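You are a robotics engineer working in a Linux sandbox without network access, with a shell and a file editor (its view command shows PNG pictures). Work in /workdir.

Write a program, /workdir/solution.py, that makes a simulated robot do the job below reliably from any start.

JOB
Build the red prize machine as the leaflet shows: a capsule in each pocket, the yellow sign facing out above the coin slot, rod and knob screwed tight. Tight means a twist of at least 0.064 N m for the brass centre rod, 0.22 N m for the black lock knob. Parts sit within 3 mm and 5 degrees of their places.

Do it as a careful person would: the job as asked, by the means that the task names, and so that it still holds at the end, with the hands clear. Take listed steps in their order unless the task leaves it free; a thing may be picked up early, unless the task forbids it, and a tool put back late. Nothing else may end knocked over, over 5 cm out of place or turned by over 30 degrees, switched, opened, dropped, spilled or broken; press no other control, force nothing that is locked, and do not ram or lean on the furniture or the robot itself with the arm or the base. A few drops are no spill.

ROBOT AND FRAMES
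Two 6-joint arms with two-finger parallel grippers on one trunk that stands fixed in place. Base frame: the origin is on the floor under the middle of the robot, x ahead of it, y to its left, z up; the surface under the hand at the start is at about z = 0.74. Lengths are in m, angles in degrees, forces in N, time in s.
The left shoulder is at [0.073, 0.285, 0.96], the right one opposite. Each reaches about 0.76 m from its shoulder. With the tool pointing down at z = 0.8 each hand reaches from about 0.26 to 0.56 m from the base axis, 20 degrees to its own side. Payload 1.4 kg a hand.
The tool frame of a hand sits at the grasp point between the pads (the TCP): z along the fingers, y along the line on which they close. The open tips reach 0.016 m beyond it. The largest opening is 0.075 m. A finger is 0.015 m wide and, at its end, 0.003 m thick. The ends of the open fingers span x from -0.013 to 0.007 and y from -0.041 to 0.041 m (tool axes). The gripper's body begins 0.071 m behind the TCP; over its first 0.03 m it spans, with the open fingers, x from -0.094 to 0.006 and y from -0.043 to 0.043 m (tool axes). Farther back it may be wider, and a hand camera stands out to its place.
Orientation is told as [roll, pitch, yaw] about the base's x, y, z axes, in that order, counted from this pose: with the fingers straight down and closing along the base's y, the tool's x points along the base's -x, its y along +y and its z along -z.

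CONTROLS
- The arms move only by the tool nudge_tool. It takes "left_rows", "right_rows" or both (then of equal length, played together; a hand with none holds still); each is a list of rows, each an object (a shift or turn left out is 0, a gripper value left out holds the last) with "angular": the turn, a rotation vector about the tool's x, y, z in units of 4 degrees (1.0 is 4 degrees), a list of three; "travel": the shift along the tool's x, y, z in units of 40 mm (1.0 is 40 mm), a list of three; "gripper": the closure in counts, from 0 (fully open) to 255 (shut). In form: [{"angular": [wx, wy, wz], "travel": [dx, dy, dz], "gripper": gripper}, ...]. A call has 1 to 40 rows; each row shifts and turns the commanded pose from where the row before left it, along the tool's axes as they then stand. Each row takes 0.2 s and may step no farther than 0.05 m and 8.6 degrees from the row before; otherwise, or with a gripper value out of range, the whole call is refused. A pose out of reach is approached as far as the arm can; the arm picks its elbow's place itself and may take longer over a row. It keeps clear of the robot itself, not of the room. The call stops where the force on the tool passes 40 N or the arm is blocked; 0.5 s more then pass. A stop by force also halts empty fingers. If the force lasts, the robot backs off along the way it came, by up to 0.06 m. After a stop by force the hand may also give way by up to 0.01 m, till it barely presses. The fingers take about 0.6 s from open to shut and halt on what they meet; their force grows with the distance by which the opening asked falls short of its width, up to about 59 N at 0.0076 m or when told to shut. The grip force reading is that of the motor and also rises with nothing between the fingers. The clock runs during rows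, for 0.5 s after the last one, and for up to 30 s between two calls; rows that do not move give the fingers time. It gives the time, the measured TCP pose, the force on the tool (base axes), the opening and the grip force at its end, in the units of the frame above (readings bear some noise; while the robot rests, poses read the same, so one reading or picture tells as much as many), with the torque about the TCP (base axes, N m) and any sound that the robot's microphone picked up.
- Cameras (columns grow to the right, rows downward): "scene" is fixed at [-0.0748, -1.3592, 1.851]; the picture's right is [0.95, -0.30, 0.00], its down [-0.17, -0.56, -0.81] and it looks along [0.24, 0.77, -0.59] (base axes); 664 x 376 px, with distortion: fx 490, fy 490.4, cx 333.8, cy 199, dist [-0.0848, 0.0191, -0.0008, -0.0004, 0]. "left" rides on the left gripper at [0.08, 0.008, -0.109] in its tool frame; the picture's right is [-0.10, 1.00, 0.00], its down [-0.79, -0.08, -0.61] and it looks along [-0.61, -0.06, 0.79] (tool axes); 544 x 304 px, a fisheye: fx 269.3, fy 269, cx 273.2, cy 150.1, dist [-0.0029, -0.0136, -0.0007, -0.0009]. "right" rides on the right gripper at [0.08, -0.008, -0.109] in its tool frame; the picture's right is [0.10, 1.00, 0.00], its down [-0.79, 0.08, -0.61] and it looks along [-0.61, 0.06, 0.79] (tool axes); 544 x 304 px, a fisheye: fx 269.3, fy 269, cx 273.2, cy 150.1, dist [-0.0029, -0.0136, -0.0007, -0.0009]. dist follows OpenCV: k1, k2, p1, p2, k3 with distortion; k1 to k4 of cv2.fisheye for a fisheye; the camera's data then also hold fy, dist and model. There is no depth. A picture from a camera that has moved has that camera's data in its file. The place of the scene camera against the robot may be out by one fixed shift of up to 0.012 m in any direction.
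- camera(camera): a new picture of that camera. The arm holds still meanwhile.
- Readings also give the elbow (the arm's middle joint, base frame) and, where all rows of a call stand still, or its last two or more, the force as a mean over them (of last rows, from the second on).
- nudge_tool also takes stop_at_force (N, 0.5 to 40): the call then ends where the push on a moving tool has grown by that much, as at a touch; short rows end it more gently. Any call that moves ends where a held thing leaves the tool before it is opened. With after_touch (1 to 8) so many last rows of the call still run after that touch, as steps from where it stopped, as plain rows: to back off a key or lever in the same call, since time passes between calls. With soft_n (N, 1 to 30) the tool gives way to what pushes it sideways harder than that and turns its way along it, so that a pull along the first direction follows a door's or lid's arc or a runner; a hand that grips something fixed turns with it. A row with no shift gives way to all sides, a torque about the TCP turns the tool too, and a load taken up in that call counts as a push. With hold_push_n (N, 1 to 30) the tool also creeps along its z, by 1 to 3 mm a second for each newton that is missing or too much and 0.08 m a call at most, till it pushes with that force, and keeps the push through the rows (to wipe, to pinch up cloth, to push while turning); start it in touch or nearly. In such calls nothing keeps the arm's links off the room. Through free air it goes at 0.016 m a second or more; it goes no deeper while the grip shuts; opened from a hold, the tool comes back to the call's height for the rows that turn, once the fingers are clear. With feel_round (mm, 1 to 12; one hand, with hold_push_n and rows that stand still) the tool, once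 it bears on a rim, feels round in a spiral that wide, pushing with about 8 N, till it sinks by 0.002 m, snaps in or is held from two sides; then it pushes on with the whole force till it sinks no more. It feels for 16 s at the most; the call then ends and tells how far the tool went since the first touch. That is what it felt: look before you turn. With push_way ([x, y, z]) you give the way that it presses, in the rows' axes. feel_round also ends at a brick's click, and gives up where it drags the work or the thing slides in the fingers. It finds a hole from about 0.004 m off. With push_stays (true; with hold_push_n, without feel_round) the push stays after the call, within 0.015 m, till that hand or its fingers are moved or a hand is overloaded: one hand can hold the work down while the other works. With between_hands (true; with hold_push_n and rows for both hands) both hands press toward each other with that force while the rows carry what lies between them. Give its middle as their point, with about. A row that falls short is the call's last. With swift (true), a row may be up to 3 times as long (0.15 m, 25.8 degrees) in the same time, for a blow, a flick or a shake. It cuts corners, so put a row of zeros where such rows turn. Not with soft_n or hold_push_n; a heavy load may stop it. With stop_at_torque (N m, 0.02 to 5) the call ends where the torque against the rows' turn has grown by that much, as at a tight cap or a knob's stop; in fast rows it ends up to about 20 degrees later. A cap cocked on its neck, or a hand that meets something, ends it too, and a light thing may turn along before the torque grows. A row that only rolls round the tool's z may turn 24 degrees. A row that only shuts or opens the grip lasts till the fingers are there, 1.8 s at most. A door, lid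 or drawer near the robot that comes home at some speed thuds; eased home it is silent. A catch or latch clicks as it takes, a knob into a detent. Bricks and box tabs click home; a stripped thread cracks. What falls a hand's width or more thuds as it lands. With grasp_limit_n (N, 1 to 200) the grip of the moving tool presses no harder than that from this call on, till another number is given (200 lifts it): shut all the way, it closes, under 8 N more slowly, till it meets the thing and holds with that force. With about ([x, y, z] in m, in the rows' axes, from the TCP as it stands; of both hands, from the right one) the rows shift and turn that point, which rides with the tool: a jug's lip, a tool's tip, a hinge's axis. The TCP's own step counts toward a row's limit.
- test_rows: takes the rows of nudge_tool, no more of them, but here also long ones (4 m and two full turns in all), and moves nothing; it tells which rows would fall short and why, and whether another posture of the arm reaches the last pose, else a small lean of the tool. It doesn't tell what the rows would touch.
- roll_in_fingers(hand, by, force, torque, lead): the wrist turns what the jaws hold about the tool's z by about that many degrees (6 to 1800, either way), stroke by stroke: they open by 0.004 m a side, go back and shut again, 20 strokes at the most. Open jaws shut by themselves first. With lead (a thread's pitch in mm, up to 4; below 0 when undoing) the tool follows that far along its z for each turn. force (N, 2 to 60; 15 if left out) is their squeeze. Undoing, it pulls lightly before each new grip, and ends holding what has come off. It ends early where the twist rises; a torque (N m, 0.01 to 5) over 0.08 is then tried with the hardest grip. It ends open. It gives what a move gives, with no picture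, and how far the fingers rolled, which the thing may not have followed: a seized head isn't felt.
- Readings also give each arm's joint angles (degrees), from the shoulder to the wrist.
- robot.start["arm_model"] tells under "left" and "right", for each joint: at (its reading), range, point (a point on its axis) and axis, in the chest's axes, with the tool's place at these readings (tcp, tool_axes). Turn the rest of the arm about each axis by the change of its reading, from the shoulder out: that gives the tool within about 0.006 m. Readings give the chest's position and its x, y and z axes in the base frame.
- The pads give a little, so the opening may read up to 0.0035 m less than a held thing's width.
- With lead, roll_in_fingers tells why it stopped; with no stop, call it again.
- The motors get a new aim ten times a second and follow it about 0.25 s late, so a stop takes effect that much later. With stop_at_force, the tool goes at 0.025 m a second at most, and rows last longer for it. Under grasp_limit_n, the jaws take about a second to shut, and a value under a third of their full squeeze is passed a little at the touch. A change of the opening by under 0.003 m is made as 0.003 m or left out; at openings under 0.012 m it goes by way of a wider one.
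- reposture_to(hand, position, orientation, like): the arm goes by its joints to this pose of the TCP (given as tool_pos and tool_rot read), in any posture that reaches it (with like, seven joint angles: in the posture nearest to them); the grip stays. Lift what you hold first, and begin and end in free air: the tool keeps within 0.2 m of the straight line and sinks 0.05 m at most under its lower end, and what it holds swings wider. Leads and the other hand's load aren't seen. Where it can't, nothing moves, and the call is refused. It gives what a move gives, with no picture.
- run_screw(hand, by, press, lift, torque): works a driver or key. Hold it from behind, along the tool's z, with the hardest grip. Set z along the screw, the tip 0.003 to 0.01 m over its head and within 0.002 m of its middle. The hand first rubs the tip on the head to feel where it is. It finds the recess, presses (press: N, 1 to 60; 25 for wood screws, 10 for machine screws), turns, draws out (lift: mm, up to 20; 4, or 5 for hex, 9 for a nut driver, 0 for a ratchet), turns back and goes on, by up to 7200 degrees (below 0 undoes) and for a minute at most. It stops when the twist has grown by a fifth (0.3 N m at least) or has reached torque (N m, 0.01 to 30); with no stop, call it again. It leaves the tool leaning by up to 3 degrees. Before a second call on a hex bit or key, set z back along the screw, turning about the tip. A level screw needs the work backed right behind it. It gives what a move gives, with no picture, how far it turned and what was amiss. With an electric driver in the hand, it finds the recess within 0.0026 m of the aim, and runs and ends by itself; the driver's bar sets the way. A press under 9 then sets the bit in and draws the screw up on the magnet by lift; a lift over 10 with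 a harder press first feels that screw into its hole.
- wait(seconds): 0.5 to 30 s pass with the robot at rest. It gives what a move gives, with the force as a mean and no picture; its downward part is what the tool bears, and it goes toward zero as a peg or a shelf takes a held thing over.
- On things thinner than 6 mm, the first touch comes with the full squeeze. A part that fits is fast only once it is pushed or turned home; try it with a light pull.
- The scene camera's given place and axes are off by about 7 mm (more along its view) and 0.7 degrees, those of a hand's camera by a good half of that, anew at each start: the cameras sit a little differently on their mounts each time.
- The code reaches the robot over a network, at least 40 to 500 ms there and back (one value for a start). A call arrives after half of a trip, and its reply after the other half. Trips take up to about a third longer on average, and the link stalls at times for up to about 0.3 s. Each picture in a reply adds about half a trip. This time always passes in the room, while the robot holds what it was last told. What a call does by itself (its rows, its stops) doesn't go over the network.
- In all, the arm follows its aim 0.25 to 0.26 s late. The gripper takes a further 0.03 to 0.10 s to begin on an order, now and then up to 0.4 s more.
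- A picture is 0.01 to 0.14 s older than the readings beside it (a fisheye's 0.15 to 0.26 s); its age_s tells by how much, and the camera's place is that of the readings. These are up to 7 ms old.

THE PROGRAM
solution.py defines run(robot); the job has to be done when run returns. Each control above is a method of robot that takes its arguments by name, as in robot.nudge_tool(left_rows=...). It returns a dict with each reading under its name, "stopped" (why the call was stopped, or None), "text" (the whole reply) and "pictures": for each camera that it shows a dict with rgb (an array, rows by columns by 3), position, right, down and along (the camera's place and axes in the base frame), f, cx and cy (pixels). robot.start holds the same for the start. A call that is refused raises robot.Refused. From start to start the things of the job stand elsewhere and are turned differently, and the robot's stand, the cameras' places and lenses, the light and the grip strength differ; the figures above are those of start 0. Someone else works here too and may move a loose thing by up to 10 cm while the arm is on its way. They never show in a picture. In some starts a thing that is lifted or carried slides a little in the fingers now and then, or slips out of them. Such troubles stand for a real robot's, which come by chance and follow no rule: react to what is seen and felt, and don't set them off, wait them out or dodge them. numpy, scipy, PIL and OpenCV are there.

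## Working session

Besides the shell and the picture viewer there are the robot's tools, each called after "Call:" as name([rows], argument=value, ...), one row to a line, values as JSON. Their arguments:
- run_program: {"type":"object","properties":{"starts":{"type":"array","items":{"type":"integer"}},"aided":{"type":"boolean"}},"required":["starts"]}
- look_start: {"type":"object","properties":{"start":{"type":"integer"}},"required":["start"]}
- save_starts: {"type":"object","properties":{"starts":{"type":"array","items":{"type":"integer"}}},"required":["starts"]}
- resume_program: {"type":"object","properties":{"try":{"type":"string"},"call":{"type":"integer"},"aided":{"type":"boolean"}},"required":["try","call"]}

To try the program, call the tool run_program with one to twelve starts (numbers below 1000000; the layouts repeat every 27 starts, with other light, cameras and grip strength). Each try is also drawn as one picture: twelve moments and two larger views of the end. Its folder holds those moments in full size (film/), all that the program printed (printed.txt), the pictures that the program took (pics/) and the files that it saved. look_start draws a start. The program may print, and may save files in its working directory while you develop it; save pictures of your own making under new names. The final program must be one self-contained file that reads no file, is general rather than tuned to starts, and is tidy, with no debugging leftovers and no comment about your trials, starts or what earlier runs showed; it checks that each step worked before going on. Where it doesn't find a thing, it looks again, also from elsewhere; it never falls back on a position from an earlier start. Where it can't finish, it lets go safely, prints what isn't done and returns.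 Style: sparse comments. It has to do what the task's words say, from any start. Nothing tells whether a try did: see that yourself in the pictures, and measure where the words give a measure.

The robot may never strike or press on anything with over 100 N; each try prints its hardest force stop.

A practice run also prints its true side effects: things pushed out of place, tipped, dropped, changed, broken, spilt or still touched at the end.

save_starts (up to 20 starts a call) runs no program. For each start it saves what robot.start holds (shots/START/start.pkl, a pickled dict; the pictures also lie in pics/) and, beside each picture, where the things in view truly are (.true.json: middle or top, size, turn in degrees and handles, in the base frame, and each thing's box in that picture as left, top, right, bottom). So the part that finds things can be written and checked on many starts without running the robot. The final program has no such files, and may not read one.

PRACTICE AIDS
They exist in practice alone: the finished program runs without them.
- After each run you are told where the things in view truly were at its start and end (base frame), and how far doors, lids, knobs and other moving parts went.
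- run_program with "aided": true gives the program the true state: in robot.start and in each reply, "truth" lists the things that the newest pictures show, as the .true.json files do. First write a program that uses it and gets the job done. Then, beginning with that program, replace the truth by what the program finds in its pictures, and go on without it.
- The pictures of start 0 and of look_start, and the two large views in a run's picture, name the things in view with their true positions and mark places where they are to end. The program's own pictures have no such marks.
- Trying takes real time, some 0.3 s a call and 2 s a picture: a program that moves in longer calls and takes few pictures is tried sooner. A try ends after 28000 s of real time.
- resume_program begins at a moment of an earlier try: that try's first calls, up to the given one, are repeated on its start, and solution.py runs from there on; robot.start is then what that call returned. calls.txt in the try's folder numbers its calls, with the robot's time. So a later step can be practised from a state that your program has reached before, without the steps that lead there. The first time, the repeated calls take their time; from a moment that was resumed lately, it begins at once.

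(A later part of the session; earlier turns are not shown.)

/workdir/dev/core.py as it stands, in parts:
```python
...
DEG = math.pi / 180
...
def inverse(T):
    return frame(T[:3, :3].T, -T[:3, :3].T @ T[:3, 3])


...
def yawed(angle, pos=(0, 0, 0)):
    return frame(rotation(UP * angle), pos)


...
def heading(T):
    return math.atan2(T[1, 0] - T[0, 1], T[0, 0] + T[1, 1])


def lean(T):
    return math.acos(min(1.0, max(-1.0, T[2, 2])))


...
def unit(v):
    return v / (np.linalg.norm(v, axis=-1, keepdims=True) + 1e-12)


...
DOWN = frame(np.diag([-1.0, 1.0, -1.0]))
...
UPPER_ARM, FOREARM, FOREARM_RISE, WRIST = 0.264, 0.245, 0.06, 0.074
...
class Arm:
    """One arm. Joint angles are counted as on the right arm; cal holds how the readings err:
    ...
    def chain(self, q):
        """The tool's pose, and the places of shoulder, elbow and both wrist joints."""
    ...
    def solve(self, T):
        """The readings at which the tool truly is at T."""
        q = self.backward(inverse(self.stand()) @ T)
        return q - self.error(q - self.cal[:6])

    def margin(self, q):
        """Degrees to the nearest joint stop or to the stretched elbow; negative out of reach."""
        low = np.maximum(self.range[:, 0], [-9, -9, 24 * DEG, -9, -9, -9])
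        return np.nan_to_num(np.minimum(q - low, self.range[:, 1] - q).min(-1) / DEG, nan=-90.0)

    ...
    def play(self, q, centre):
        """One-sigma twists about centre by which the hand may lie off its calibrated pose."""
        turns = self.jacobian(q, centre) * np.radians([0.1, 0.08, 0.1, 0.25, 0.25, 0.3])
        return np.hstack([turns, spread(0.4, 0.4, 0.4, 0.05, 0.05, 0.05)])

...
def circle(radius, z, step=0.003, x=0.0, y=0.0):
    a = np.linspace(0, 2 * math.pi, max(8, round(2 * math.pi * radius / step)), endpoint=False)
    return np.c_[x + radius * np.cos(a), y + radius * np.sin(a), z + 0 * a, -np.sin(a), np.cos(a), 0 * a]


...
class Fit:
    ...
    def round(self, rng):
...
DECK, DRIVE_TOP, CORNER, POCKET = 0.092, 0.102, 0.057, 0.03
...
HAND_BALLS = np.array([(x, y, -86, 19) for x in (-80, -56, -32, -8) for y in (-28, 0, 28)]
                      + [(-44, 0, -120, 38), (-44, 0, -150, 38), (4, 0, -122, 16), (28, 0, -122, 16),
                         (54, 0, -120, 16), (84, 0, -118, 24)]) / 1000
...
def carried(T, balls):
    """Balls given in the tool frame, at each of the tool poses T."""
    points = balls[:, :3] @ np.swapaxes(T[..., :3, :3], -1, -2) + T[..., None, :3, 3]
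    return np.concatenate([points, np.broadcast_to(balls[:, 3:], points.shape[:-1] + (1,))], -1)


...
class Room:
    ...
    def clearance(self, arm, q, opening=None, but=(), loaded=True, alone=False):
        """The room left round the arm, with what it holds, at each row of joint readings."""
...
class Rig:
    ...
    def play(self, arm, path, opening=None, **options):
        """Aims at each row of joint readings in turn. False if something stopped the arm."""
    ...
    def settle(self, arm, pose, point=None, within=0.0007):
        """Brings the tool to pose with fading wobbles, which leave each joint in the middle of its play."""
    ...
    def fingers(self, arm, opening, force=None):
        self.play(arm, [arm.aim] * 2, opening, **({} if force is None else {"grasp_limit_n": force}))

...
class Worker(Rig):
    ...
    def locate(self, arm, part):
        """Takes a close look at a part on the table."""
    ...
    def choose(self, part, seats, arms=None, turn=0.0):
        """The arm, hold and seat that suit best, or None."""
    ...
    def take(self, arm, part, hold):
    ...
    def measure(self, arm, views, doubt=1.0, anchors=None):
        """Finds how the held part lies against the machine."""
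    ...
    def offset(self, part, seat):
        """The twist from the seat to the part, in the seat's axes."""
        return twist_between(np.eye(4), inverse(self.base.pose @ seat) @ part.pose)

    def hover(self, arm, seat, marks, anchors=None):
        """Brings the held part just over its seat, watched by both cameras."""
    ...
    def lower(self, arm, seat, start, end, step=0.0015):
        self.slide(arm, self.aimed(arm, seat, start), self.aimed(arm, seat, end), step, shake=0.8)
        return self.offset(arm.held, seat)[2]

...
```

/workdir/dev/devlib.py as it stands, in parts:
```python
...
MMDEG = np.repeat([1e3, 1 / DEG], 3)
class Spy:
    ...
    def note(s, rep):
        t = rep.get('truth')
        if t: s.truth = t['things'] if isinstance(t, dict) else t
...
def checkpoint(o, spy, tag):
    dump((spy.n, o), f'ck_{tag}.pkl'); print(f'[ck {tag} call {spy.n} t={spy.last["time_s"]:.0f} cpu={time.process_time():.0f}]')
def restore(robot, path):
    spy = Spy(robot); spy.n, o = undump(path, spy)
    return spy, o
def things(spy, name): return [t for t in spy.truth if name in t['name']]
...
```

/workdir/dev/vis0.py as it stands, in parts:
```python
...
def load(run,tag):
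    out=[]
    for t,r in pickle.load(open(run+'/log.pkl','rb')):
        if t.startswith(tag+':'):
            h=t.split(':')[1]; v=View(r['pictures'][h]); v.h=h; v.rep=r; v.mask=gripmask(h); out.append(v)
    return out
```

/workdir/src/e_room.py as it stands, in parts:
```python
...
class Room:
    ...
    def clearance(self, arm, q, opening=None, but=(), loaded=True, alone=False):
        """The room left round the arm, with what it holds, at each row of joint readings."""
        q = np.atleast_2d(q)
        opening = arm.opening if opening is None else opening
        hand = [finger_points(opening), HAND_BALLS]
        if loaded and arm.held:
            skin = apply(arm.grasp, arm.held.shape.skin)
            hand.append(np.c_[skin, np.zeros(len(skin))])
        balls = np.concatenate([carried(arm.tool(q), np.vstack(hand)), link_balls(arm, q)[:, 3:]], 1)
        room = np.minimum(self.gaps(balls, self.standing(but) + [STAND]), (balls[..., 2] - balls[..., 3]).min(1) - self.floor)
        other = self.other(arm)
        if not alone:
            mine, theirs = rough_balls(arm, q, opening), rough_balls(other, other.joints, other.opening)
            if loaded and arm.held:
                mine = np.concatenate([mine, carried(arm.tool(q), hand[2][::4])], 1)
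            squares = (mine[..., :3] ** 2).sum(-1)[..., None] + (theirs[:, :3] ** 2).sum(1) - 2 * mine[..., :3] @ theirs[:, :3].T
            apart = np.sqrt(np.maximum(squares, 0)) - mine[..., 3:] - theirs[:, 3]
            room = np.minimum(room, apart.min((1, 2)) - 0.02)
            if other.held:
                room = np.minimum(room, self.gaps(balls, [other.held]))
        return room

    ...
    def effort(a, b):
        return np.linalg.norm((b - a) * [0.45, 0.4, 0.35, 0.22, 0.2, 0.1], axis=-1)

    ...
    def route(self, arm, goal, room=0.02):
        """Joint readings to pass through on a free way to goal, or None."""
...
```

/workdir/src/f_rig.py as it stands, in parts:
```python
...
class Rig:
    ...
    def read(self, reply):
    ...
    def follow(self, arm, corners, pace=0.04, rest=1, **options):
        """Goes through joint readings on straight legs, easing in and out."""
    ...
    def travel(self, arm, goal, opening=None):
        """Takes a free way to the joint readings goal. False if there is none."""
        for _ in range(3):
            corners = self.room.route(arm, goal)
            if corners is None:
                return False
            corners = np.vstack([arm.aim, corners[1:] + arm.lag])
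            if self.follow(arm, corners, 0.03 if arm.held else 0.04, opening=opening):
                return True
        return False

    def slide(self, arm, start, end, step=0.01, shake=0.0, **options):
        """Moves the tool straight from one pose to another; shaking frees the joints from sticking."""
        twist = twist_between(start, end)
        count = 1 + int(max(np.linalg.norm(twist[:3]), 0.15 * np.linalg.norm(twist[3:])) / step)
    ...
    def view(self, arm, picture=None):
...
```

```bash
cd /workdir && cat src/h_work.py dev/devlib.py dev/x5.py dev/build.py; cat runs/012_start0/printed.txt | cut -c1-220
```

```text
# ---------------------------------------------------------------- handling

def grips(heights, tilts, turns, sideways=(0,)):
    """Tool poses in a part's frame, with their costs; heights and sideways map values to costs."""
    poses, costs = [], []
    for (z, z_cost), tilt, turn, x in itertools.product(heights.items(), tilts, turns, sideways):
        lowest = 0.016 * math.cos(tilt * DEG) + 0.007 * abs(math.sin(tilt * DEG))
        poses.append(yawed(turn * DEG, (0, 0, z + lowest)) @ shift(x) @ pitched(-tilt * DEG) @ DOWN)
        costs.append(z_cost + (abs(tilt - 8) / 30) ** 2 + abs(x) * 30)
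    return np.array(poses), np.array(costs)


class Kind:
    """How one kind of part is taken (by its fingertips' height), carried and put in."""

    def __init__(self, holds, width, gape, force, draw, entry, loose, short=0.0):
        self.holds, self.costs = holds
        self.width, self.gape, self.force = width, gape, force
        self.draw, self.entry, self.loose, self.short = draw, entry, loose, short


ROUND, SQUARE, TILTS = range(0, 360, 15), range(0, 360, 90), range(-10, 71, 10)
KINDS = {
    WHEEL: Kind(grips({0.017: 0}, TILTS, ROUND), 0.024, 0.045, 40, 0.03, 0.01, spread(4, 4, 0, 0, 0, 4)),
    CAPSULE: Kind(grips({0.013: 0}, TILTS, ROUND), 0.028, 0.04, 14, 0.03, 0.014, spread(3, 3, 0, 0, 0, 0), 0.004),
    ROD: Kind(grips({0.085: 0}, TILTS, ROUND), 0.012, 0.028, 40, 0.045, 0.036, spread(3, 3, 0, 1, 1, 0)),
    POST: Kind(grips({0.062: 0, 0.085: 0.4}, TILTS, SQUARE), 0.014, 0.028, 50, 0.045, 0.024, spread(3, 3, 0, 1, 1, 2)),
    PANE: Kind(grips({0.07: 0, 0.08: 0.3}, range(-40, 71, 10), (0, 180), (0, -0.015)), 0.003, 0.018, 60, 0.035, 0.1, spread(3, 3, 0, 2, 0.3, 1.5)),
    LID: Kind(grips({0.0125: 0}, TILTS, ROUND), 0.034, 0.055, 60, 0.03, 0.04, spread(4, 4, 0, 0, 0, 3)),
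    KNOB: Kind(grips({0.003: 0}, TILTS, ROUND), 0.03, 0.05, 40, 0.03, 0.012, spread(4, 4, 0, 0, 0, 0)),
}
KINDS[SIGN] = KINDS[PANE]


class Worker(Rig):
    """Takes parts and puts them in their seats."""

    def refine(self, views, free, fixed=()):
        """Fits the free bodies, and the cameras within their play."""
        cameras = {view: view.arm.play(view.joints, view.eye) for view in views}
        return Fit(views, list(free) + list(fixed), {**cameras, **free}, self.room.bodies)

    def locate(self, arm, part):
        """Takes a close look at a part on the table."""
        top = part.shape.skin[part.shape.skin[:, 2] > part.shape.skin[:, 2].max() - 0.01]
        view = self.look(arm, apply(part.pose, top), (0.16, 0.3), (45, 80), but=[part],
                         liking=lambda q, cameras: -6 * np.linalg.norm(cameras[:, :3, 3] - part.middle, axis=1))
        if view is None:
            raise Trouble(f"no view of the {part.name}")
        fit = self.refine([view], {part: self.own_axes(part, KINDS[part.shape].loose)})
        return fit

    @staticmethod
    def own_axes(part, twists, pivot=(0, 0, 0)):
        """Twists given in a part's axes about pivot, as twists in base axes about its middle."""
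        shifts, turns = part.pose[:3, :3] @ twists[:3], part.pose[:3, :3] @ twists[3:]
        return np.vstack([shifts - skew(part.middle - apply(part.pose, pivot)) @ turns, turns])

    def choose(self, part, seats, arms=None, turn=0.0):
        """The arm, hold and seat that suit best, or None."""
        kind = KINDS[part.shape]
        options = []
        for arm in arms or self.arms:
            taking = np.array([arm.solve(shift(z=z) @ part.pose @ kind.holds) for z in (0, kind.draw, self.rise(part))])
            for seat in seats:
                putting = np.array([arm.solve(self.base.pose @ seat @ yawed(a, UP * z) @ kind.holds)
                                    for a, z in ((-turn, kind.short), (-turn / 2, kind.entry / 2), (0, kind.entry + 0.012))])
                margin = np.minimum(arm.margin(taking).min(0), arm.margin(putting).min(0))
                cost = kind.costs + 8 / np.maximum(margin, 1) + 0.3 * self.room.effort(taking[0], putting[0])
                options += [(cost[i], arm, i, seat, np.vstack([taking[:, i], putting[:, i]])) for i in np.flatnonzero(margin > 3)]
        best = None
        for cost, arm, i, seat, q in sorted(options, key=lambda option: option[0])[:400]:
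            if best and cost > best[0]:
                break
            room = self.room.clearance(arm, q, kind.gape, [part], loaded=False, alone=True)
            cost += 0.004 / max(room[[1, 2, 4, 5]].min(), 1e-4)
            if room.min() > 0.0015 and (best is None or cost < best[0]):
                best = cost, arm, kind.holds[i], seat
        return best and best[1:]

    @staticmethod
    def rise(part):
        """How far above its hold the hand comes in."""
        return part.shape.skin[:, 2].max() - KINDS[part.shape].holds[:, 2, 3].min() + 0.025

    def go(self, arm, pose, opening=None):
        goal = arm.solve(pose)
        if self.room.clearance(arm, goal)[0] < min(0.02, self.room.clearance(arm, goal, alone=True)[0]):
            self.park(self.room.other(arm))
        if not self.travel(arm, goal, opening):
            self.park(self.room.other(arm))
            if not self.travel(arm, goal, opening):
                raise Trouble(f"no way for the {arm.name} arm")

    def take(self, arm, part, hold):
        kind = KINDS[part.shape]
        above = shift(z=self.rise(part))
        self.go(arm, above @ part.pose @ hold, kind.gape)
        self.settle(arm, above @ part.pose @ hold, within=0.0015)
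        fit = self.refine([self.view(arm)], {part: self.own_axes(part, 0.4 * kind.loose)})
        print(' take', fit.support(part), fit.state[-6:])
        self.slide(arm, above @ part.pose @ hold, shift(z=0.002) @ part.pose @ hold, 0.008)
        self.settle(arm, part.pose @ hold, within=0.0012)
        self.fingers(arm, 0, kind.force)
        print(' width', arm.opening, twist_between(part.pose @ hold, arm.tool()) * MMDEG)
        if abs(arm.opening - kind.width + 0.001) > 0.003:
            raise Trouble(f"the fingers missed the {part.name}")
        grasp = inverse(arm.tool()) @ part.pose
        grasp[1, 3] -= (grasp @ np.r_[hold[:3, 3], 1])[1]
        arm.held, arm.grasp = part, grasp
        self.slide(arm, part.pose @ hold, shift(z=kind.draw) @ part.pose @ hold, 0.006)

    def watch(self, arm, points):
        """The other hand looks at points from the side."""
        watcher = self.room.other(arm)
        own = unit(((arm.tool() @ arm.lens())[:3, 3] - points.mean(0)) * [1, 1, 0])

        def crosswise(q, cameras):
            rays = cameras[:, :3, 3] - points.mean(0)
            return -0.6 * np.abs(unit(rays * [1, 1, 0]) @ own) - 6 * np.linalg.norm(rays, axis=1)

        if watcher.opening < 0.07:
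            self.fingers(watcher, 0.075)
        return self.look(watcher, points, (0.16, 0.32), (25, 60), crosswise, share=0.7)

    def measure(self, arm, views, doubt=1.0, anchors=None):
        """Finds how the held part lies against the machine."""
        part = arm.held
        self.track(views)
        part.pose = arm.tool() @ arm.grasp
        tool = arm.tool()
        shifts, turns = np.split(doubt * spread(1.5, 0.6, 1.5, 0.8, 2, 1), 2)
        shifts, turns = tool[:3, :3] @ shifts, tool[:3, :3] @ turns
        twists = np.vstack([shifts - skew(part.middle - tool[:3, 3]) @ turns, turns])
        fit = self.refine(views, {part: twists, **(anchors or {})}, [self.base])
        arm.grasp = inverse(tool) @ part.pose
        return fit

    def aimed(self, arm, seat, height):
        """The tool's pose with the held part that high over its seat."""
        return self.base.pose @ shift(z=height) @ seat @ inverse(arm.grasp)

    def offset(self, part, seat):
        """The twist from the seat to the part, in the seat's axes."""
        return twist_between(np.eye(4), inverse(self.base.pose @ seat) @ part.pose)

    def hover(self, arm, seat, marks, anchors=None):
        """Brings the held part just over its seat, watched by both cameras."""
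        part, watcher = arm.held, self.room.other(arm)
        kind = KINDS[part.shape]
        self.go(arm, self.aimed(arm, seat, kind.entry + 0.01))
        side = self.watch(arm, apply(self.base.pose @ seat, marks))
        for turn in range(3):
            views = [self.view(arm)] + ([self.view(watcher) if turn else side] if side else [])
            fit = self.measure(arm, views, 0.4 if turn else 1.0, anchors and anchors())
            off = self.offset(part, seat)
            self.note("hover", fit, part, off)
            if turn and np.linalg.norm(off[:2]) < 0.0008:
                break
            self.settle(arm, self.aimed(arm, seat, kind.entry + 0.004), part.pos)

    def lower(self, arm, seat, start, end, step=0.0015):
        self.slide(arm, self.aimed(arm, seat, start), self.aimed(arm, seat, end), step, shake=0.8)
        return self.offset(arm.held, seat)[2]

    def release(self, arm, seat=None):
        part = arm.held
        self.play(arm, [arm.joints + arm.lag] * 2)
        self.fingers(arm, KINDS[part.shape].gape)
        arm.held, part.seat = None, seat
        self.put_base(self.base.pose)
        self.slide(arm, arm.tool(), shift(z=self.rise(part)) @ arm.tool(), 0.008)

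    def note(self, *what):
        pass
# ---- dev only
import pickle, time, sys, traceback, copyreg, io
np.set_printoptions(suppress=True, linewidth=200, precision=2)
MMDEG = np.repeat([1e3, 1 / DEG], 3)
class Spy:
    def __init__(s, robot, n=0):
        s.r = robot; s.start = robot.start; s.Refused = robot.Refused; s.n = n; s.truth = {}; s.last = robot.start; s.note(robot.start)
    def note(s, rep):
        t = rep.get('truth')
        if t: s.truth = t['things'] if isinstance(t, dict) else t
    def __getattr__(s, k):
        f = getattr(s.r, k)
        def g(**kw):
            s.n += 1
            rep = f(**kw); s.note(rep)
            if k != 'camera':
                s.last = rep
                ex = [l for l in rep['text'].split('\n') if l and not l.startswith(('left_', 'right_', 'chest', 'time', 'truth', 'left joints', 'right joints'))]
                if ex or rep['stopped']: print(f'  #{s.n}', k, rep['stopped'], ' | '.join(ex)[:330])
            return rep
        return g
SHAPES = {k: v for k, v in globals().items() if isinstance(v, Shape)}
class P_(pickle.Pickler):
    def persistent_id(s, o):
        if isinstance(o, Spy): return ('spy', 0)
        if isinstance(o, Shape):
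            for k, v in SHAPES.items():
                if v is o: return ('shape', k)
        if isinstance(o, type) and globals().get(o.__name__) is o: return ('cls', o.__name__)
    def reducer_override(s, o):
        if globals().get(type(o).__name__) is type(o) and not isinstance(o, (Spy, BaseException)) and hasattr(o, '__dict__'): return copyreg._reconstructor, (type(o), object, None), o.__dict__
        return NotImplemented
class U_(pickle.Unpickler):
    spy = None
    def persistent_load(s, p): return s.spy if p[0] == 'spy' else globals()[p[1]]
def dump(o, name):
    with open(name, 'wb') as f: P_(f).dump(o)
def undump(name, spy=None):
    u = U_(open(name, 'rb')); u.spy = spy
    return u.load()
def checkpoint(o, spy, tag):
    dump((spy.n, o), f'ck_{tag}.pkl'); print(f'[ck {tag} call {spy.n} t={spy.last["time_s"]:.0f} cpu={time.process_time():.0f}]')
def restore(robot, path):
    spy = Spy(robot); spy.n, o = undump(path, spy)
    return spy, o
def things(spy, name): return [t for t in spy.truth if name in t['name']]
def tpose(t): 
    T = yawed(t['yaw'] * DEG, (*t['centre'][:2], t['foot_top_z'][0]))
    return T @ shift(y=0.011) if 'base' in t['name'] else T
def paint(fit, name, sc=2):
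    ims = []
    for v in fit.views:
        im = cv2.resize(v.rgb[:, :, ::-1], None, fx=sc, fy=sc, interpolation=cv2.INTER_CUBIC)
        for t in fit.traces:
            if t.view is v:
                for u, s in zip(v.project(apply(t.body.pose, t.local)), t.sure): cv2.circle(im, tuple(int(round(a)) for a in (u + .5) * sc - .5), 1, (0, 255, 0) if s > .4 else (255, 0, 255), -1)
        ims.append(im)
    cv2.imwrite(name, np.hstack(ims))
def populate(rig, spy, truth):
    G = rig.base.pose @ inverse(tpose([t for t in truth if 'base' in t['name']][0]))
    names = {'wheel': WHEEL, 'capsule': CAPSULE, 'rod': ROD, 'post': POST, 'sign': SIGN, 'plain': PANE, 'lid': LID}
    P = {k: [Body(k, s, G @ tpose(t)) for t in truth if k in t['name']] for k, s in names.items()}
    mid = lambda L: frame(L[0].pose[:3, :3], np.r_[np.mean([b.pos[:2] for b in L], 0), TABLE])
    P['prack'] = [Body('prack', POST_RACK, mid(P['post'] + P['rod']))]; P['grack'] = [Body('grack', PANE_RACK, mid(P['sign'] + P['plain']))]; P['tray'] = [Body('tray', TRAY, mid(P['capsule']))]
    P['knob'] = [Body('knob', KNOB, shift(.531, -.381, .74))]
    for L in P.values(): rig.room.bodies += L
    rig.P = P; rig.room.floor = TABLE
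def T0truth(n):
    import json
    return json.load(open(f'/workdir/shots/{n}/pics/000_scene.true.json'))['things']

LOG = []
_play = Rig.play
def play_(self, arm, path, opening=None, **kw):
    ok = _play(self, arm, path, opening, **kw)
    LOG.append((self.robot.n, arm.name, np.array(path[-1]), arm.lag.copy(), arm.joints.copy(), arm.force.copy(), self.robot.last[arm.name + '_moment'], arm.opening))
    return ok
Rig.play = play_
def note_(self, tag, fit=None, part=None, off=None):
    n = self.robot.n; out = [f'#{n}', tag]
    if fit is not None:
        paint(fit, f'f{n:03d}_{tag}.png')
        if part is not None: out += [part.name, ' '.join('%.2f/%d' % fit.support(part, v) for v in fit.views)]
    if off is not None: out.append(off * MMDEG)
    if part is not None and self.robot.truth and things(self.robot, 'base'):
        B = tpose(things(self.robot, 'base')[0]); mine = apply(inverse(self.base.pose), part.middle)
        c = [(np.linalg.norm(apply(inverse(B), t['centre']) - mine), t) for t in self.robot.truth]
        d, t = min(c, key=lambda a: a[0])
        if d < 0.02: out += ['true-mine', (apply(inverse(B), t['centre']) - mine) * 1e3, 'tilt', t['tilt']]
    print(*out)
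Worker.note = note_
def guarded(f):
    def run(robot):
        try: f(robot)
        except Exception: traceback.print_exc(limit=-4, file=sys.stdout)
        finally: pickle.dump(LOG, open('play.pkl', 'wb'))
    return run
@guarded
def run(robot):
    spy, rig = restore(robot, '/workdir/runs/007_start0/ck_cal.pkl'); rig.__class__ = Worker
    for a in rig.arms: a.lag = np.zeros(6)
    populate(rig, spy, T0truth(0))
    def fetch(part, seats, turn=0):
        arm, hold, seat = rig.choose(part, seats, turn=turn)
        fit = rig.locate(arm, part); rig.note('locate', fit, part)
        arm, hold, seat = rig.choose(part, seats, [arm], turn); print(arm.name, 'tilt', lean(hold @ DOWN) / DEG, hold[:3, 3] * 1e3)
        rig.take(arm, part, hold)
        return arm, seat
    part = rig.P['wheel'][0]
    arm, seat = fetch(part, [yawed(a, (0, 0, DECK)) for a in QUARTERS])
    rig.hover(arm, seat, circle(0.045, 0.03, 0.03)[:, :3])
    print('low', rig.lower(arm, seat, 0.014, -0.004), arm.force); rig.release(arm, seat)
    free = [apply(yawed(a), (POCKET, 0, DECK)) for a in QUARTERS]
    for part in rig.P['capsule'][::-1]:
        arm, seat = fetch(part, [yawed(a, p) for p in free for a in np.arange(8) * math.pi / 4])
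        free = [p for p in free if np.linalg.norm(p - seat[:3, 3]) > 0.01]
        rig.hover(arm, seat, circle(0.014, 0.02, 0.01)[:, :3])
        print('low', rig.lower(arm, seat, 0.018, 0.003), arm.force); rig.release(arm, seat)
    checkpoint(rig, spy, 'caps')
    part = rig.P['rod'][0]
    arm, seat = fetch(part, [yawed(a, (0, 0, DECK)) for a in np.arange(12) * math.pi / 6], 2.0)
    rig.hover(arm, seat, circle(0.006, 0.045, 0.01)[:, :3])
    rig.seat = seat
    checkpoint(rig, spy, 'rodhover')
    h = 0.04
    for k in range(8):
        print('low', h - 0.005, rig.lower(arm, seat, h, h - 0.005), rig.offset(part, seat) * MMDEG, arm.force); h -= 0.005
    rig.note('in', rig.measure(arm, [rig.view(arm), rig.view(rig.left)], 0.4), part, rig.offset(part, seat))
import glob,sys
def source(extra=()):
    return ''.join(open(f).read() for f in sorted(glob.glob('/workdir/src/[a-z]_*.py')))+''.join('\n\n'+open(f).read() for f in extra)
if __name__=='__main__':
    open('/workdir/solution.py','w').write(source(sys.argv[1:]))
    open('/workdir/dev/core.py','w').write(source())
#42 locate wheel 0.92/242 true-mine [-2.51  0.98  0.  ] tilt 0
left tilt 19.999999999999993 [ 0.    0.   34.43]
 take (0.8882558204000542, 247.82337389161512) [ 0.3   0.12 -0.02 -1.17 -0.46  0.  ]
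 width 0.0232 [ 1.04 -0.37  0.8  -0.19 -0.25 -0.2 ]
#55 hover wheel 0.83/192 0.93/203 [-3.35 -0.19 14.69 -0.95 -0.03  0.81] true-mine [-0.2   0.51  0.32] tilt 1
#59 hover wheel 0.84/194 0.93/200 [ 1.09 -0.46 13.67 -0.02 -0.17 -0.41] true-mine [-1.09  0.12  0.33] tilt 0
#63 hover wheel 0.85/194 0.95/205 [ 0.92 -0.38 13.34 -0.01 -0.05  0.03] true-mine [-0.23  0.33 -0.34] tilt 1
low -0.00025281783419262016 [-0.4  1.8 -0.5]
#70 locate capsule 0.67/37 true-mine [ 1.69  0.14 -0.5 ] tilt 0
left tilt 10.000000000000012 [ 0.    0.   29.97]
 take (0.6453052442117372, 36.13709367585728) [ 0.11 -0.26  0.27 -0.24  0.33  0.82]
 width 0.0252 [ 0.9  -0.1  -0.44  0.16 -0.13  0.03]
#84 hover capsule 0.53/30 0.71/42 [ 3.46  0.06 26.5   0.47 -0.49 -0.2 ] true-mine [-1.34  1.05 -1.  ] tilt 0
#88 hover capsule 0.44/25 0.66/38 [-0.14 -0.41 18.97 -0.21  0.24 -0.02] true-mine [-1.66  0.98 -1.47] tilt 0
low 0.004014102586396118 [ 0.9 -0.1 -0.4]
#94 locate capsule 0.79/44 true-mine [-0.85 -1.48 -0.5 ] tilt 0
left tilt 20.00000000000001 [ 0.    0.   30.43]
 take (0.6463403063102743, 36.195057153375366) [ 0.75  0.91 -0.29  0.41  0.97  0.33]
 width 0.0254 [-0.13  0.25 -0.02 -0.06 -0.03 -0.12]
#106 hover capsule 0.47/31 0.59/33 [-2.32  0.67 27.04 -1.09  0.95  0.24] true-mine [-1.82  1.42 -1.53] tilt 1
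#111 hover capsule 0.45/24 0.72/36 [ 0.03 -0.63 17.46 -0.11 -0.22  0.05] true-mine [-1.16  1.03 -0.96] tilt 1
low 0.004694215639501009 [-0.4  1.3 -0.7]
#117 locate capsule 0.73/41 true-mine [-0.77 -2.58 -0.5 ] tilt 0
left tilt 10.000000000000012 [ 0.    0.   29.97]
 take (0.7461273264952153, 41.783130283732056) [ 0.09  0.2   0.37 -0.22  0.74  0.17]
 width 0.0257 [ 0.52 -0.35 -0.13 -0.13 -0.06  0.14]
#131 hover capsule 0.67/40 0.71/38 [ 0.32  0.19 26.03 -0.47 -1.14  0.02] true-mine [-0.07 -0.74 -0.53] tilt 1
#136 hover capsule 0.63/39 0.66/35 [ 0.31 -1.11 18.38 -0.13 -0.14 -0.2 ] true-mine [ 0.13 -0.84  0.12] tilt 1
#139 hover capsule 0.63/39 0.60/35 [-0.   -0.09 18.15  0.37  0.18 -0.25] true-mine [ 0.26 -0.33 -0.65] tilt 1
low 0.006440492789390517 [ 0.8 -0.3  0.3]
#145 locate capsule 0.84/47 true-mine [-0.58 -0.73 -0.5 ] tilt 0
left tilt 19.999999999999993 [ 0.    0.   30.43]
 take (0.6753824945808825, 37.82141969652942) [-0.09 -0.    0.25 -0.16 -0.1   0.58]
 width 0.0254 [-0.39 -0.02 -0.75  0.11  0.11 -0.04]
#159 hover capsule 0.72/47 0.74/46 [ 2.85  0.36 27.22  0.62 -0.75 -0.09] true-mine [ 0.15  0.23 -0.72] tilt 1
#165 hover capsule 0.60/28 0.67/45 [-0.04 -1.2  18.42 -0.32  0.26  0.01] true-mine [0.34 0.5  0.08] tilt 0
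#171 hover capsule 0.61/26 0.74/48 [-0.47  0.04 16.99 -0.31 -0.04  0.23] true-mine [-0.51  0.19 -0.49] tilt 0
low 0.013548206603948065 [1.2 0.  4.7]
[ck caps call 175 t=447 cpu=17]
  #176 nudge_tool None right hand out of reach, approached as far as the arm can: row 9 (row 9: the arm would meet the robot's body; short by 0.008 m and 4.0 degrees)
  #177 nudge_tool None right hand out of reach, approached as far as the arm can: row 1 (row 1: the arm would meet the robot's body; short by 0.014 m and 5.0 degrees)
  #178 nudge_tool None right hand out of reach, approached as far as the arm can: row 1 (row 1: the arm would meet the robot's body; short by 0.007 m and 4.0 degrees)
  #179 nudge_tool None right hand out of reach, approached as far as the arm can: row 1 (row 1: the arm would meet the robot's body; short by 0.004 m and 3.0 degrees)
  #180 nudge_tool None right hand out of reach, approached as far as the arm can: row 1 (row 1: the arm would meet the robot's body; short by 0.005 m and 3.0 degrees)
  #181 nudge_tool None right hand out of reach, approached as far as the arm can: row 1 (row 1: the arm would meet the robot's body; short by 0.004 m and 3.0 degrees)
  #182 nudge_tool None right hand out of reach, approached as far as the arm can: row 1 (row 1: the arm would meet the robot's body; short by 0.005 m and 4.0 degrees)
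  #183 nudge_tool None right hand out of reach, approached as far as the arm can: row 1 (row 1: the arm would meet the robot's body; short by 0.006 m and 4.0 degrees)
  #184 nudge_tool None right hand out of reach, approached as far as the arm can: row 1 (row 1: the arm would meet the robot's body; short by 0.005 m and 4.0 degrees)
  #185 nudge_tool None right hand out of reach, approached as far as the arm can: row 1 (row 1: the arm would meet the robot's body; short by 0.005 m and 3.0 degrees)
  #186 nudge_tool None right hand out of reach, approached as far as the arm can: row 1 (row 1: the arm would meet the robot's body; short by 0.005 m and 4.0 degrees)
  #187 nudge_tool None right hand out of reach, approached as far as the arm can: row 1 (row 1: the arm would meet the robot's body; short by 0.008 m and 4.0 degrees)
  #188 nudge_tool None right hand out of reach, approached as far as the arm can: row 1 (row 1: the arm would meet the robot's body; short by 0.005 m and 3.0 degrees)
  #189 nudge_tool None right hand out of reach, approached as far as the arm can: row 1 (row 1: the arm would meet the robot's body; short by 0.004 m and 3.0 degrees)
  #190 nudge_tool None right hand out of reach, approached as far as the arm can: row 1 (row 1: the arm would meet the robot's body; short by 0.005 m and 4.0 degrees)
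Traceback (most recent call last):
  File "solution.py", line 1304, in run
    try: f(robot)
         ~^^^^^^^
  File "solution.py", line 1333, in run
    arm, seat = fetch(part, [yawed(a, (0, 0, DECK)) for a in np.arange(12) * math.pi / 6], 2.0)
                ~~~~~^^^^^^^^^^^^^^^^^^^^^^^^^^^^^^^^^^^^^^^^^^^^^^^^^^^^^^^^^^^^^^^^^^^^^^^^^^
  File "solution.py", line 1317, in fetch
    fit = rig.locate(arm, part); rig.note('locate', fit, part)
  File "solution.py", line 1082, in locate
    raise Trouble(f"no view of the {part.name}")
<run_path>.Trouble: no view of the rod
```

```bash
cd /workdir && ls runs/012_start0 runs/012_start0/film; python3 - <<'E'
import pickle,numpy as np
np.set_printoptions(suppress=True,precision=1,linewidth=200)
L=pickle.load(open('runs/012_start0/play.pkl','rb'))
for l in L[-22:]:
    print(l[0],l[1],np.degrees(l[2]),np.degrees(l[4]),l[5])
E
```

```text
runs/012_start0:
calls.txt
ck_caps.pkl
f042_locate.png
f055_hover.png
f059_hover.png
f063_hover.png
f070_locate.png
f084_hover.png
f088_hover.png
f094_locate.png
f106_hover.png
f111_hover.png
f117_locate.png
f131_hover.png
f136_hover.png
f139_hover.png
f145_locate.png
f159_hover.png
f165_hover.png
f171_hover.png
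film
film.png
pics
play.pkl
printed.txt
solution.py

runs/012_start0/film:
00_96s.png
01_111s.png
02_132s.png
03_151s.png
04_182s.png
05_208s.png
06_245s.png
07_276s.png
08_328s.png
09_367s.png
10_435s.png
11_461s.png
167 left [-49.3  42.1  68.4  55.7 106.8  42.4] [-48.9  42.1  68.9  55.2 107.   42.5] [0.3 0.1 0.4]
168 left [-49.3  42.1  68.4  55.9 106.8  42.4] [-49.   42.1  68.8  55.8 107.1  42.7] [ 0.  -0.3  0.1]
169 left [-49.2  42.   68.5  55.7 106.7  42.3] [-48.9  42.   69.2  55.3 106.8  42.4] [-1.2 -0.4  0.4]
172 left [-49.4  42.7  70.6  52.9 106.3  42.4] [-49.1  41.8  70.6  53.  106.7  42.6] [1.2 0.  4.7]
173 left [-49.4  41.8  69.9  53.4 106.5  42.4] [-49.1  42.   70.   53.7 106.7  42.6] [-0.3  0.3  0. ]
174 left [-49.4  41.8  69.9  53.4 106.5  42.4] [-49.   41.8  70.6  52.9 106.8  42.7] [ 0.4 -1.5  0.4]
175 left [-49.4  41.   63.8  60.2 106.7  42.5] [-49.   41.1  64.9  59.3 106.8  42.6] [-1.4  1.2 -0.4]
176 right [ 35.1  -8.1 147.5  30.4 136.9 -44.2] [ 48.9 -30.8 138.3  52.7 125.1  21.7] [-0.6 -0.5 -0.7]
177 right [ 35.1  -8.1 147.5  30.4 136.9 -44.2] [ 48.9 -30.8 138.3  52.7 125.1  21.7] [-0.7  0.2  0. ]
178 right [ 35.1  -8.1 147.5  30.4 136.9 -44.2] [ 48.9 -30.8 138.3  52.7 125.1  21.7] [-0.4  0.1 -0.8]
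179 right [ 40.6 -15.4 159.6  30.3 139.6 -92.8] [ 48.9 -30.8 138.3  52.7 125.1  21.7] [ 0.9 -0.7 -0.1]
180 right [ 40.6 -15.4 159.6  30.3 139.6 -92.8] [ 48.9 -30.8 138.3  52.7 125.1  21.7] [-1.3  0.5  0.5]
181 right [ 40.6 -15.4 159.6  30.3 139.6 -92.8] [ 48.9 -30.8 138.3  52.7 125.1  21.7] [ 0.4  0.6 -0.3]
182 right [ 26.3 -26.5 152.9  37.9 117.  -91.3] [ 48.9 -30.8 138.3  52.7 125.1  21.7] [-1.1 -1.1  0. ]
183 right [ 26.3 -26.5 152.9  37.9 117.  -91.3] [ 48.9 -30.8 138.3  52.7 125.1  21.7] [-0.3  0.1  0.3]
184 right [ 26.3 -26.5 152.9  37.9 117.  -91.3] [ 48.9 -30.8 138.3  52.7 125.1  21.7] [ 0.7  0.3 -0.3]
185 right [ 43.3   9.4 142.3  38.5 151.  -31.2] [ 48.9 -30.8 138.3  52.7 125.1  21.7] [-0.3  0.1 -0.7]
186 right [ 43.3   9.4 142.3  38.5 151.  -31.2] [ 48.9 -30.8 138.3  52.7 125.1  21.7] [-0.7  0.   0.5]
187 right [ 43.3   9.4 142.3  38.5 151.  -31.2] [ 48.9 -30.8 138.3  52.7 125.1  21.7] [-0.9  0.   0.1]
188 right [ 35.8 -14.7 149.8  44.1 129.8 -93.2] [ 48.9 -30.8 138.3  52.7 125.1  21.7] [-1.4  0.   0. ]
189 right [ 35.8 -14.7 149.8  44.1 129.8 -93.2] [ 48.9 -30.7 138.3  52.7 125.1  21.1] [-0.4  0.6  0.6]
190 right [ 35.8 -14.7 149.8  44.1 129.8 -93.2] [ 49.  -30.6 138.3  52.7 125.1  21.1] [-0.1  0.1 -1.3]
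```

View /workdir/runs/012_start0/f171_hover.png

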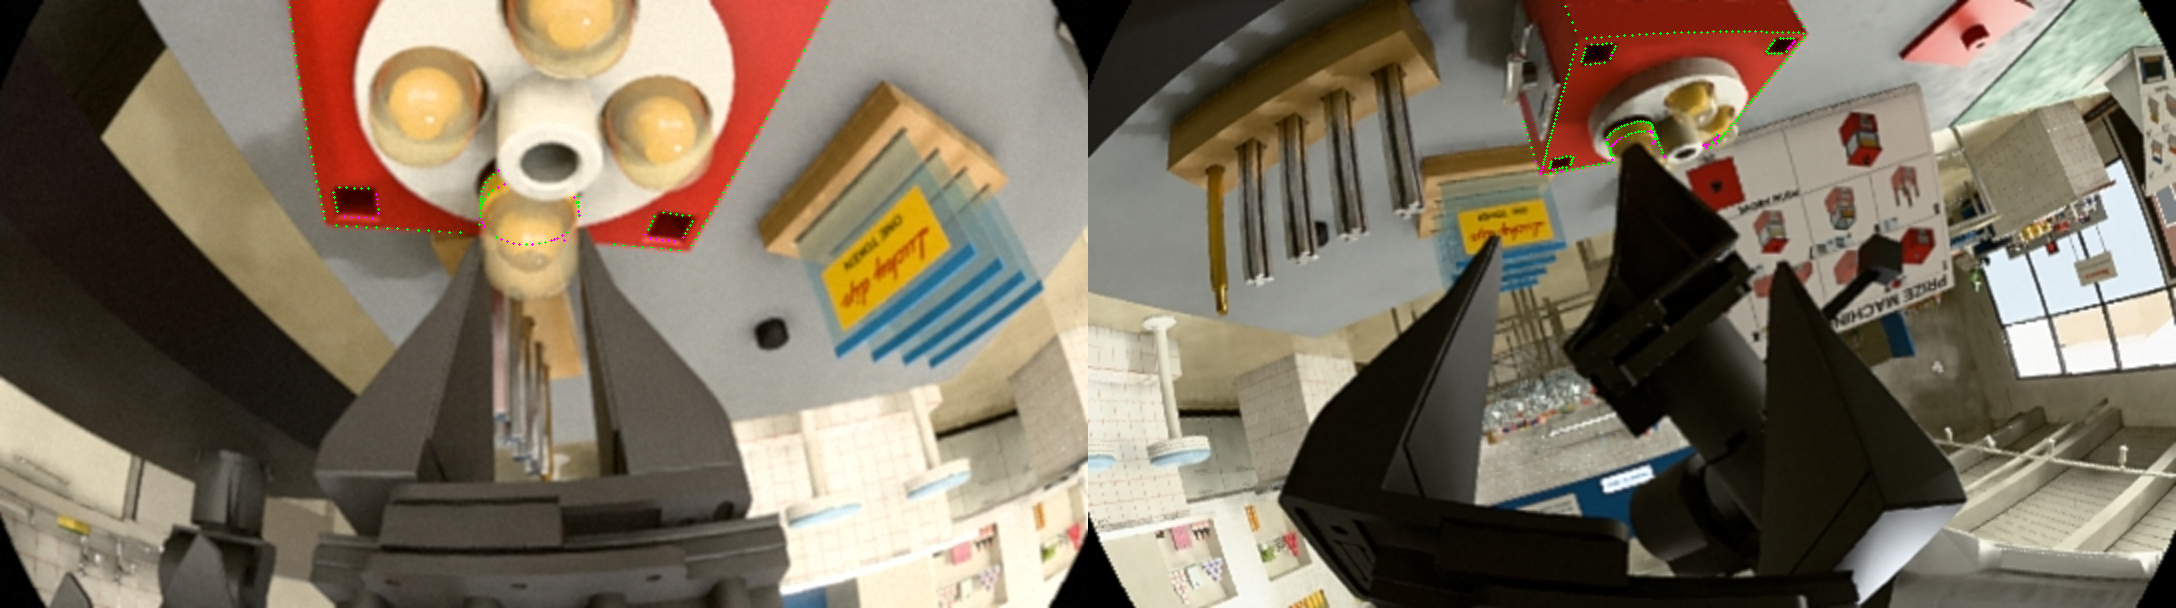

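```bash
cd /workdir && export OPENBLAS_NUM_THREADS=1 && python3 - <<'E'
import sys; sys.path.insert(0,'dev')
from core import *
np.set_printoptions(suppress=True,precision=3,linewidth=200)
a=Arm('right')
q=np.radians([48.9,-30.8,138.3,52.7,125.1,21.7])
T,P=a.chain(q); print(T,P)
print(carried(T,HAND_BALLS))
for g in ([35.1,-8.1,147.5,30.4,136.9,-44.2],[40.6,-15.4,159.6,30.3,139.6,-92.8]):
    T,P=a.chain(np.radians(g)); print(T[:3,3],P)
E
sed -n 170,180p runs/012_start0/calls.txt | cut -c1-200
```

```text
[[-0.755 -0.225  0.615  0.235]
 [-0.406  0.898 -0.169 -0.224]
 [-0.515 -0.377 -0.77   0.95 ]
 [ 0.     0.     0.     1.   ]] [[ 0.073 -0.285  0.96 ]
 [-0.016 -0.387  1.187]
 [ 0.15  -0.197  1.17 ]
 [ 0.166 -0.178  1.101]]
[[ 0.249 -0.202  1.068  0.019]
 [ 0.243 -0.177  1.057  0.019]
 [ 0.237 -0.152  1.047  0.019]
 [ 0.231 -0.212  1.056  0.019]
 [ 0.225 -0.187  1.045  0.019]
 [ 0.218 -0.162  1.034  0.019]
 [ 0.213 -0.222  1.043  0.019]
 [ 0.207 -0.197  1.033  0.019]
 [ 0.2   -0.172  1.022  0.019]
 [ 0.195 -0.232  1.031  0.019]
 [ 0.188 -0.206  1.02   0.019]
 [ 0.182 -0.181  1.01   0.019]
 [ 0.195 -0.186  1.065  0.038]
 [ 0.176 -0.181  1.088  0.038]
 [ 0.157 -0.205  1.042  0.016]
 [ 0.139 -0.215  1.03   0.016]
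 [ 0.121 -0.226  1.015  0.016]
 [ 0.099 -0.238  0.998  0.024]]
[ 0.294 -0.31   0.906] [[ 0.076 -0.288  0.96 ]
 [ 0.046 -0.31   1.221]
 [ 0.214 -0.192  1.074]
 [ 0.224 -0.184  1.002]]
[ 0.281 -0.315  0.903] [[ 0.075 -0.287  0.96 ]
 [ 0.022 -0.333  1.215]
 [ 0.168 -0.208  1.051]
 [ 0.173 -0.203  0.977]]
170 439.4 s camera
171 439.5 s camera
172 442.7 s nudge_tool
173 443.7 s nudge_tool
174 444.9 s nudge_tool
175 446.6 s nudge_tool
176 449.3 s nudge_tool
177 450.2 s nudge_tool
178 451.1 s nudge_tool
179 451.9 s nudge_tool
180 452.7 s nudge_tool
```

View /workdir/runs/012_start0/film/11_461s.png

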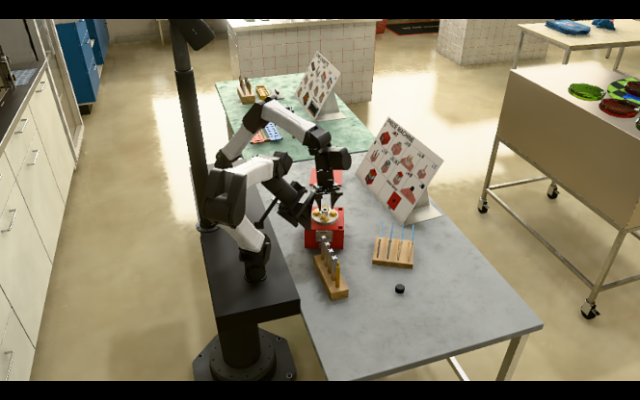

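```bash
cd /workdir && python3 - <<'E'
import re
p='src/e_room.py'; s=open(p).read()
s=s.replace('''        other = self.other(arm)
        if not alone:
            mine,''','''        shoulder, elbow = np.moveaxis(arm.chain(q)[1][:, :2, None], 1, 0)
        offsets, bone = balls[:, :-6, :3] - shoulder, unit(elbow - shoulder)
        offsets = offsets - bone * (offsets * bone).sum(-1, keepdims=True).clip(-0.03, UPPER_ARM)
        room = np.minimum(room, (np.linalg.norm(offsets, axis=-1) - balls[:, :-6, 3]).min(1) - 0.05)
        other = self.other(arm)
        if not alone:
            mine,''')
open(p,'w').write(s)
p='src/f_rig.py'; s=open(p).read()
s=s.replace('''        for _ in range(3):
            corners = self.room.route(arm, goal)
            if corners is None:
                return False
            corners = np.vstack([arm.aim, corners[1:] + arm.lag])
            if self.follow(arm, corners, 0.03 if arm.held else 0.04, opening=opening):
                return True
        return False
''','''        corners = self.room.route(arm, goal)
        if corners is None:
            return False
        corners = np.vstack([arm.aim, corners[1:] + arm.lag])
        if self.follow(arm, corners, 0.03 if arm.held else 0.04, opening=opening):
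            return True
        legs = self.room.effort(corners[:-1], arm.joints) + self.room.effort(corners[1:], arm.joints)
        leg = np.argmin(legs - self.room.effort(corners[:-1], corners[1:]))
        self.follow(arm, np.vstack([arm.aim, corners[leg::-1]]), 0.02)
        return False
''')
open(p,'w').write(s)
E
cat > dev/x6.py <<'E'
@guarded
def run(robot):
    spy, rig = restore(robot, '/workdir/runs/012_start0/ck_caps.pkl')
    def fetch(part, seats, turn=0):
        arm, hold, seat = rig.choose(part, seats, turn=turn)
        fit = rig.locate(arm, part); rig.note('locate', fit, part)
        arm, hold, seat = rig.choose(part, seats, [arm], turn); print(arm.name, 'tilt', lean(hold @ DOWN) / DEG, hold[:3, 3] * 1e3)
        rig.take(arm, part, hold)
        return arm, seat
    part = rig.P['rod'][0]
    arm, seat = fetch(part, [yawed(a, (0, 0, DECK)) for a in np.arange(12) * math.pi / 6], 2.0)
    rig.hover(arm, seat, circle(0.006, 0.045, 0.01)[:, :3])
    rig.seat = seat; rig.busy = arm
    checkpoint(rig, spy, 'rodhover')
    h = 0.04
    for k in range(8):
        print('low', h - 0.005, rig.lower(arm, seat, h, h - 0.005), rig.offset(part, seat) * MMDEG, arm.force); h -= 0.005
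    rig.note('in', rig.measure(arm, [rig.view(arm), rig.view(rig.room.other(arm))], 0.4), part, rig.offset(part, seat))
    checkpoint(rig, spy, 'rodin')
E
python3 dev/build.py dev/devlib.py dev/x6.py
```

```text
(no output)
```

Call:
resume_program(try="012_start0", call=175, aided=true)

```text
start 0: the program ran to its end; ended at 527 s after 32 calls; force stops 0; side effects: pm rod is still touched; picture: runs/013_start0/film.png
truly, at the start (base frame, m): prize machine base middle [0.36, -0.057, 0.791], turned -20.0 degrees; pocket wheel middle [0.53, 0.053, 0.758], turned -73.0 degrees; yellow capsule middle [0.265, 0.257, 0.76], turned -61.0 degrees; yellow capsule middle [0.288, 0.216, 0.76], turned -61.0 degrees; yellow capsule middle [0.311, 0.175, 0.76], turned -61.0 degrees; yellow capsule middle [0.334, 0.134, 0.76], turned -61.0 degrees; corner post middle [0.311, -0.196, 0.807], turned -90.0 degrees; corner post middle [0.311, -0.232, 0.807], turned -90.0 degrees; corner post middle [0.311, -0.268, 0.807], turned -90.0 degrees; corner post middle [0.311, -0.304, 0.807], turned -90.0 degrees; sign pane middle [0.523, -0.191, 0.795], turned -118.0 degrees; plain pane middle [0.554, -0.207, 0.795], turned -118.0 degrees; plain pane middle [0.586, -0.224, 0.795], turned -118.0 degrees; plain pane middle [0.618, -0.241, 0.795], turned -118.0 degrees; prize machine lid middle [0.503, 0.358, 0.754], turned -21.0 degrees; brass centre rod middle [0.311, -0.34, 0.811], turned -90.0 degrees
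truly, at the end (base frame, m): prize machine base middle [0.36, -0.057, 0.791], turned -20.0 degrees; pocket wheel middle [0.364, -0.046, 0.85], turned -110.0 degrees; yellow capsule middle [0.355, -0.074, 0.848], turned -50.0 degrees; yellow capsule middle [0.373, -0.018, 0.848], turned -65.0 degrees; yellow capsule middle [0.392, -0.057, 0.848], turned -155.0 degrees; yellow capsule middle [0.337, -0.037, 0.848], turned -65.0 degrees; corner post middle [0.311, -0.196, 0.807], turned -90.0 degrees; corner post middle [0.311, -0.232, 0.807], turned -90.0 degrees; corner post middle [0.311, -0.268, 0.807], turned -90.0 degrees; corner post middle [0.311, -0.304, 0.807], turned -90.0 degrees; sign pane middle [0.523, -0.191, 0.795], turned -118.0 degrees; plain pane middle [0.554, -0.207, 0.795], turned -118.0 degrees; plain pane middle [0.586, -0.224, 0.795], turned -118.0 degrees; plain pane middle [0.618, -0.241, 0.795], turned -118.0 degrees; prize machine lid middle [0.503, 0.358, 0.754], turned -21.0 degrees; brass centre rod middle [0.364, -0.046, 0.908], turned 71.0 degrees
#177 locate rod 0.86/81 true-mine [ 0.13  0.67 -0.5 ] tilt 0
right tilt 19.999999999999993 [  0.     0.   102.43]
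  #178 nudge_tool None right hand out of reach, approached as far as the arm can: row 1 (row 1: the arm would meet the other arm; short by 0.002 m and 3.0 degrees)
 take (0.8652284979046769, 65.75736584075545) [-0.2  -0.11 -0.12  0.25 -0.94 -0.3 ]
 width 0.0112 [-1.15  0.98 -0.2  -0.15  0.01  0.21]
#193 hover rod 0.85/52 0.91/44 [-2.74  0.33 44.9  -0.02  1.08 -0.61] true-mine [-0.86 -0.37  1.61] tilt 1
#197 hover rod 0.80/49 0.91/49 [-0.51  0.21 38.71  0.08  0.34  0.02] true-mine [-0.83  0.48  0.79] tilt 0
[ck rodhover call 197 t=513 cpu=5]
low 0.035 0.03311436107188903 [-0.97  0.62 33.11  0.08  0.34  0.02] [ 0.7  0.2 -0.1]
low 0.030000000000000002 0.028610978583134883 [-1.36  1.67 28.61  0.47  0.31 -0.05] [ 0.6  0.1 -1. ]
low 0.025 0.02515725873630348 [-0.25  0.37 25.16  0.21  0.16 -0.04] [ 0.4  0.2 -0.9]
low 0.02 0.017164553579809394 [-0.19  0.93 17.16  0.12  0.15  0.03] [ 0.8 -0.7 -0.4]
low 0.015 0.01514622417007716 [-0.62  1.19 15.15  0.    0.23  0.19] [ 0.1 -0.4 -1.9]
low 0.009999999999999998 0.00950937265488383 [-0.4   0.33  9.51  0.02  0.03  0.2 ] [-0.3 -0.4 -1.2]
low 0.004999999999999998 0.008316999192097163 [-0.07 -0.47  8.32 -0.07  0.01  0.17] [1.7 0.3 1.7]
low -1.734723475976807e-18 0.008120294757552604 [ 1.01 -0.79  8.12 -0.35 -0.54  0.06] [ 1.6 -0.4  4.9]
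#207 in rod 0.93/34 0.93/35 [ 0.33 -0.18  8.16 -0.06 -0.31  0.02] true-mine [-0.11  0.73  1.34] tilt 0
[ck rodin call 207 t=526 cpu=5]
```

```bash
cd /workdir && cat > dev/x7.py <<'E'
@guarded
def run(robot):
    spy, rig = restore(robot, '/workdir/runs/013_start0/ck_rodin.pkl')
    arm = rig.busy; part = arm.held; seat = rig.seat; other = rig.room.other(arm)
    B = rig.base.pose
    grip = inverse(B) @ arm.tool()
    angles = np.arange(-180, 181, 5) * DEG
    q = arm.solve(np.array([B @ yawed(a) @ grip for a in angles]))
    print('margin', np.c_[angles / DEG, arm.margin(q), rig.room.clearance(arm, np.nan_to_num(q), 0.025, [part], loaded=False) * 1e3][::3].T.round())
    def tell(tag):
        rig.view(other); t = things(spy, 'rod')[0]
        tool = inverse(B) @ arm.tool()
        print(tag, 'true', t['yaw'], np.array(t['centre']) * 1e3, t['foot_top_z'], t['tilt'], 'tool yaw %.1f z %.1f' % (heading(tool @ inverse(grip)) / DEG, (tool[2, 3] - grip[2, 3]) * 1e3), 'F', arm.force, 'M', spy.last[arm.name + '_moment'], arm.opening, spy.last[arm.name + '_grip_force'])
    tell('start'); print(things(spy, 'rod')[0])
    def sweep(a, b, z, n=None, **kw):
        n = n or int(abs(a - b) / 7) + 1
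        path = arm.solve(np.array([B @ yawed(x * DEG, (0, 0, z)) @ grip for x in np.linspace(a, b, n + 1)]))
        return rig.play(arm, np.vstack([path, path[-1]]) + arm.lag, **kw)
    z = 0; a = 0
    for k in range(12):
        sweep(a, -60, z - 0.004); tell(f'turn {k}')
        z = (inverse(B) @ arm.tool())[2, 3] - grip[2, 3]
        sweep(-60, -60, z)
        rig.fingers(arm, 0.024); arm.held = None
        sweep(-60, 40, 0); a = 40
        rig.settle(arm, B @ yawed(a * DEG) @ grip, within=0.0015)
        rig.fingers(arm, 0, 15); z = 0
E
python3 dev/build.py dev/devlib.py dev/x7.py
```

```text
(no output)
```

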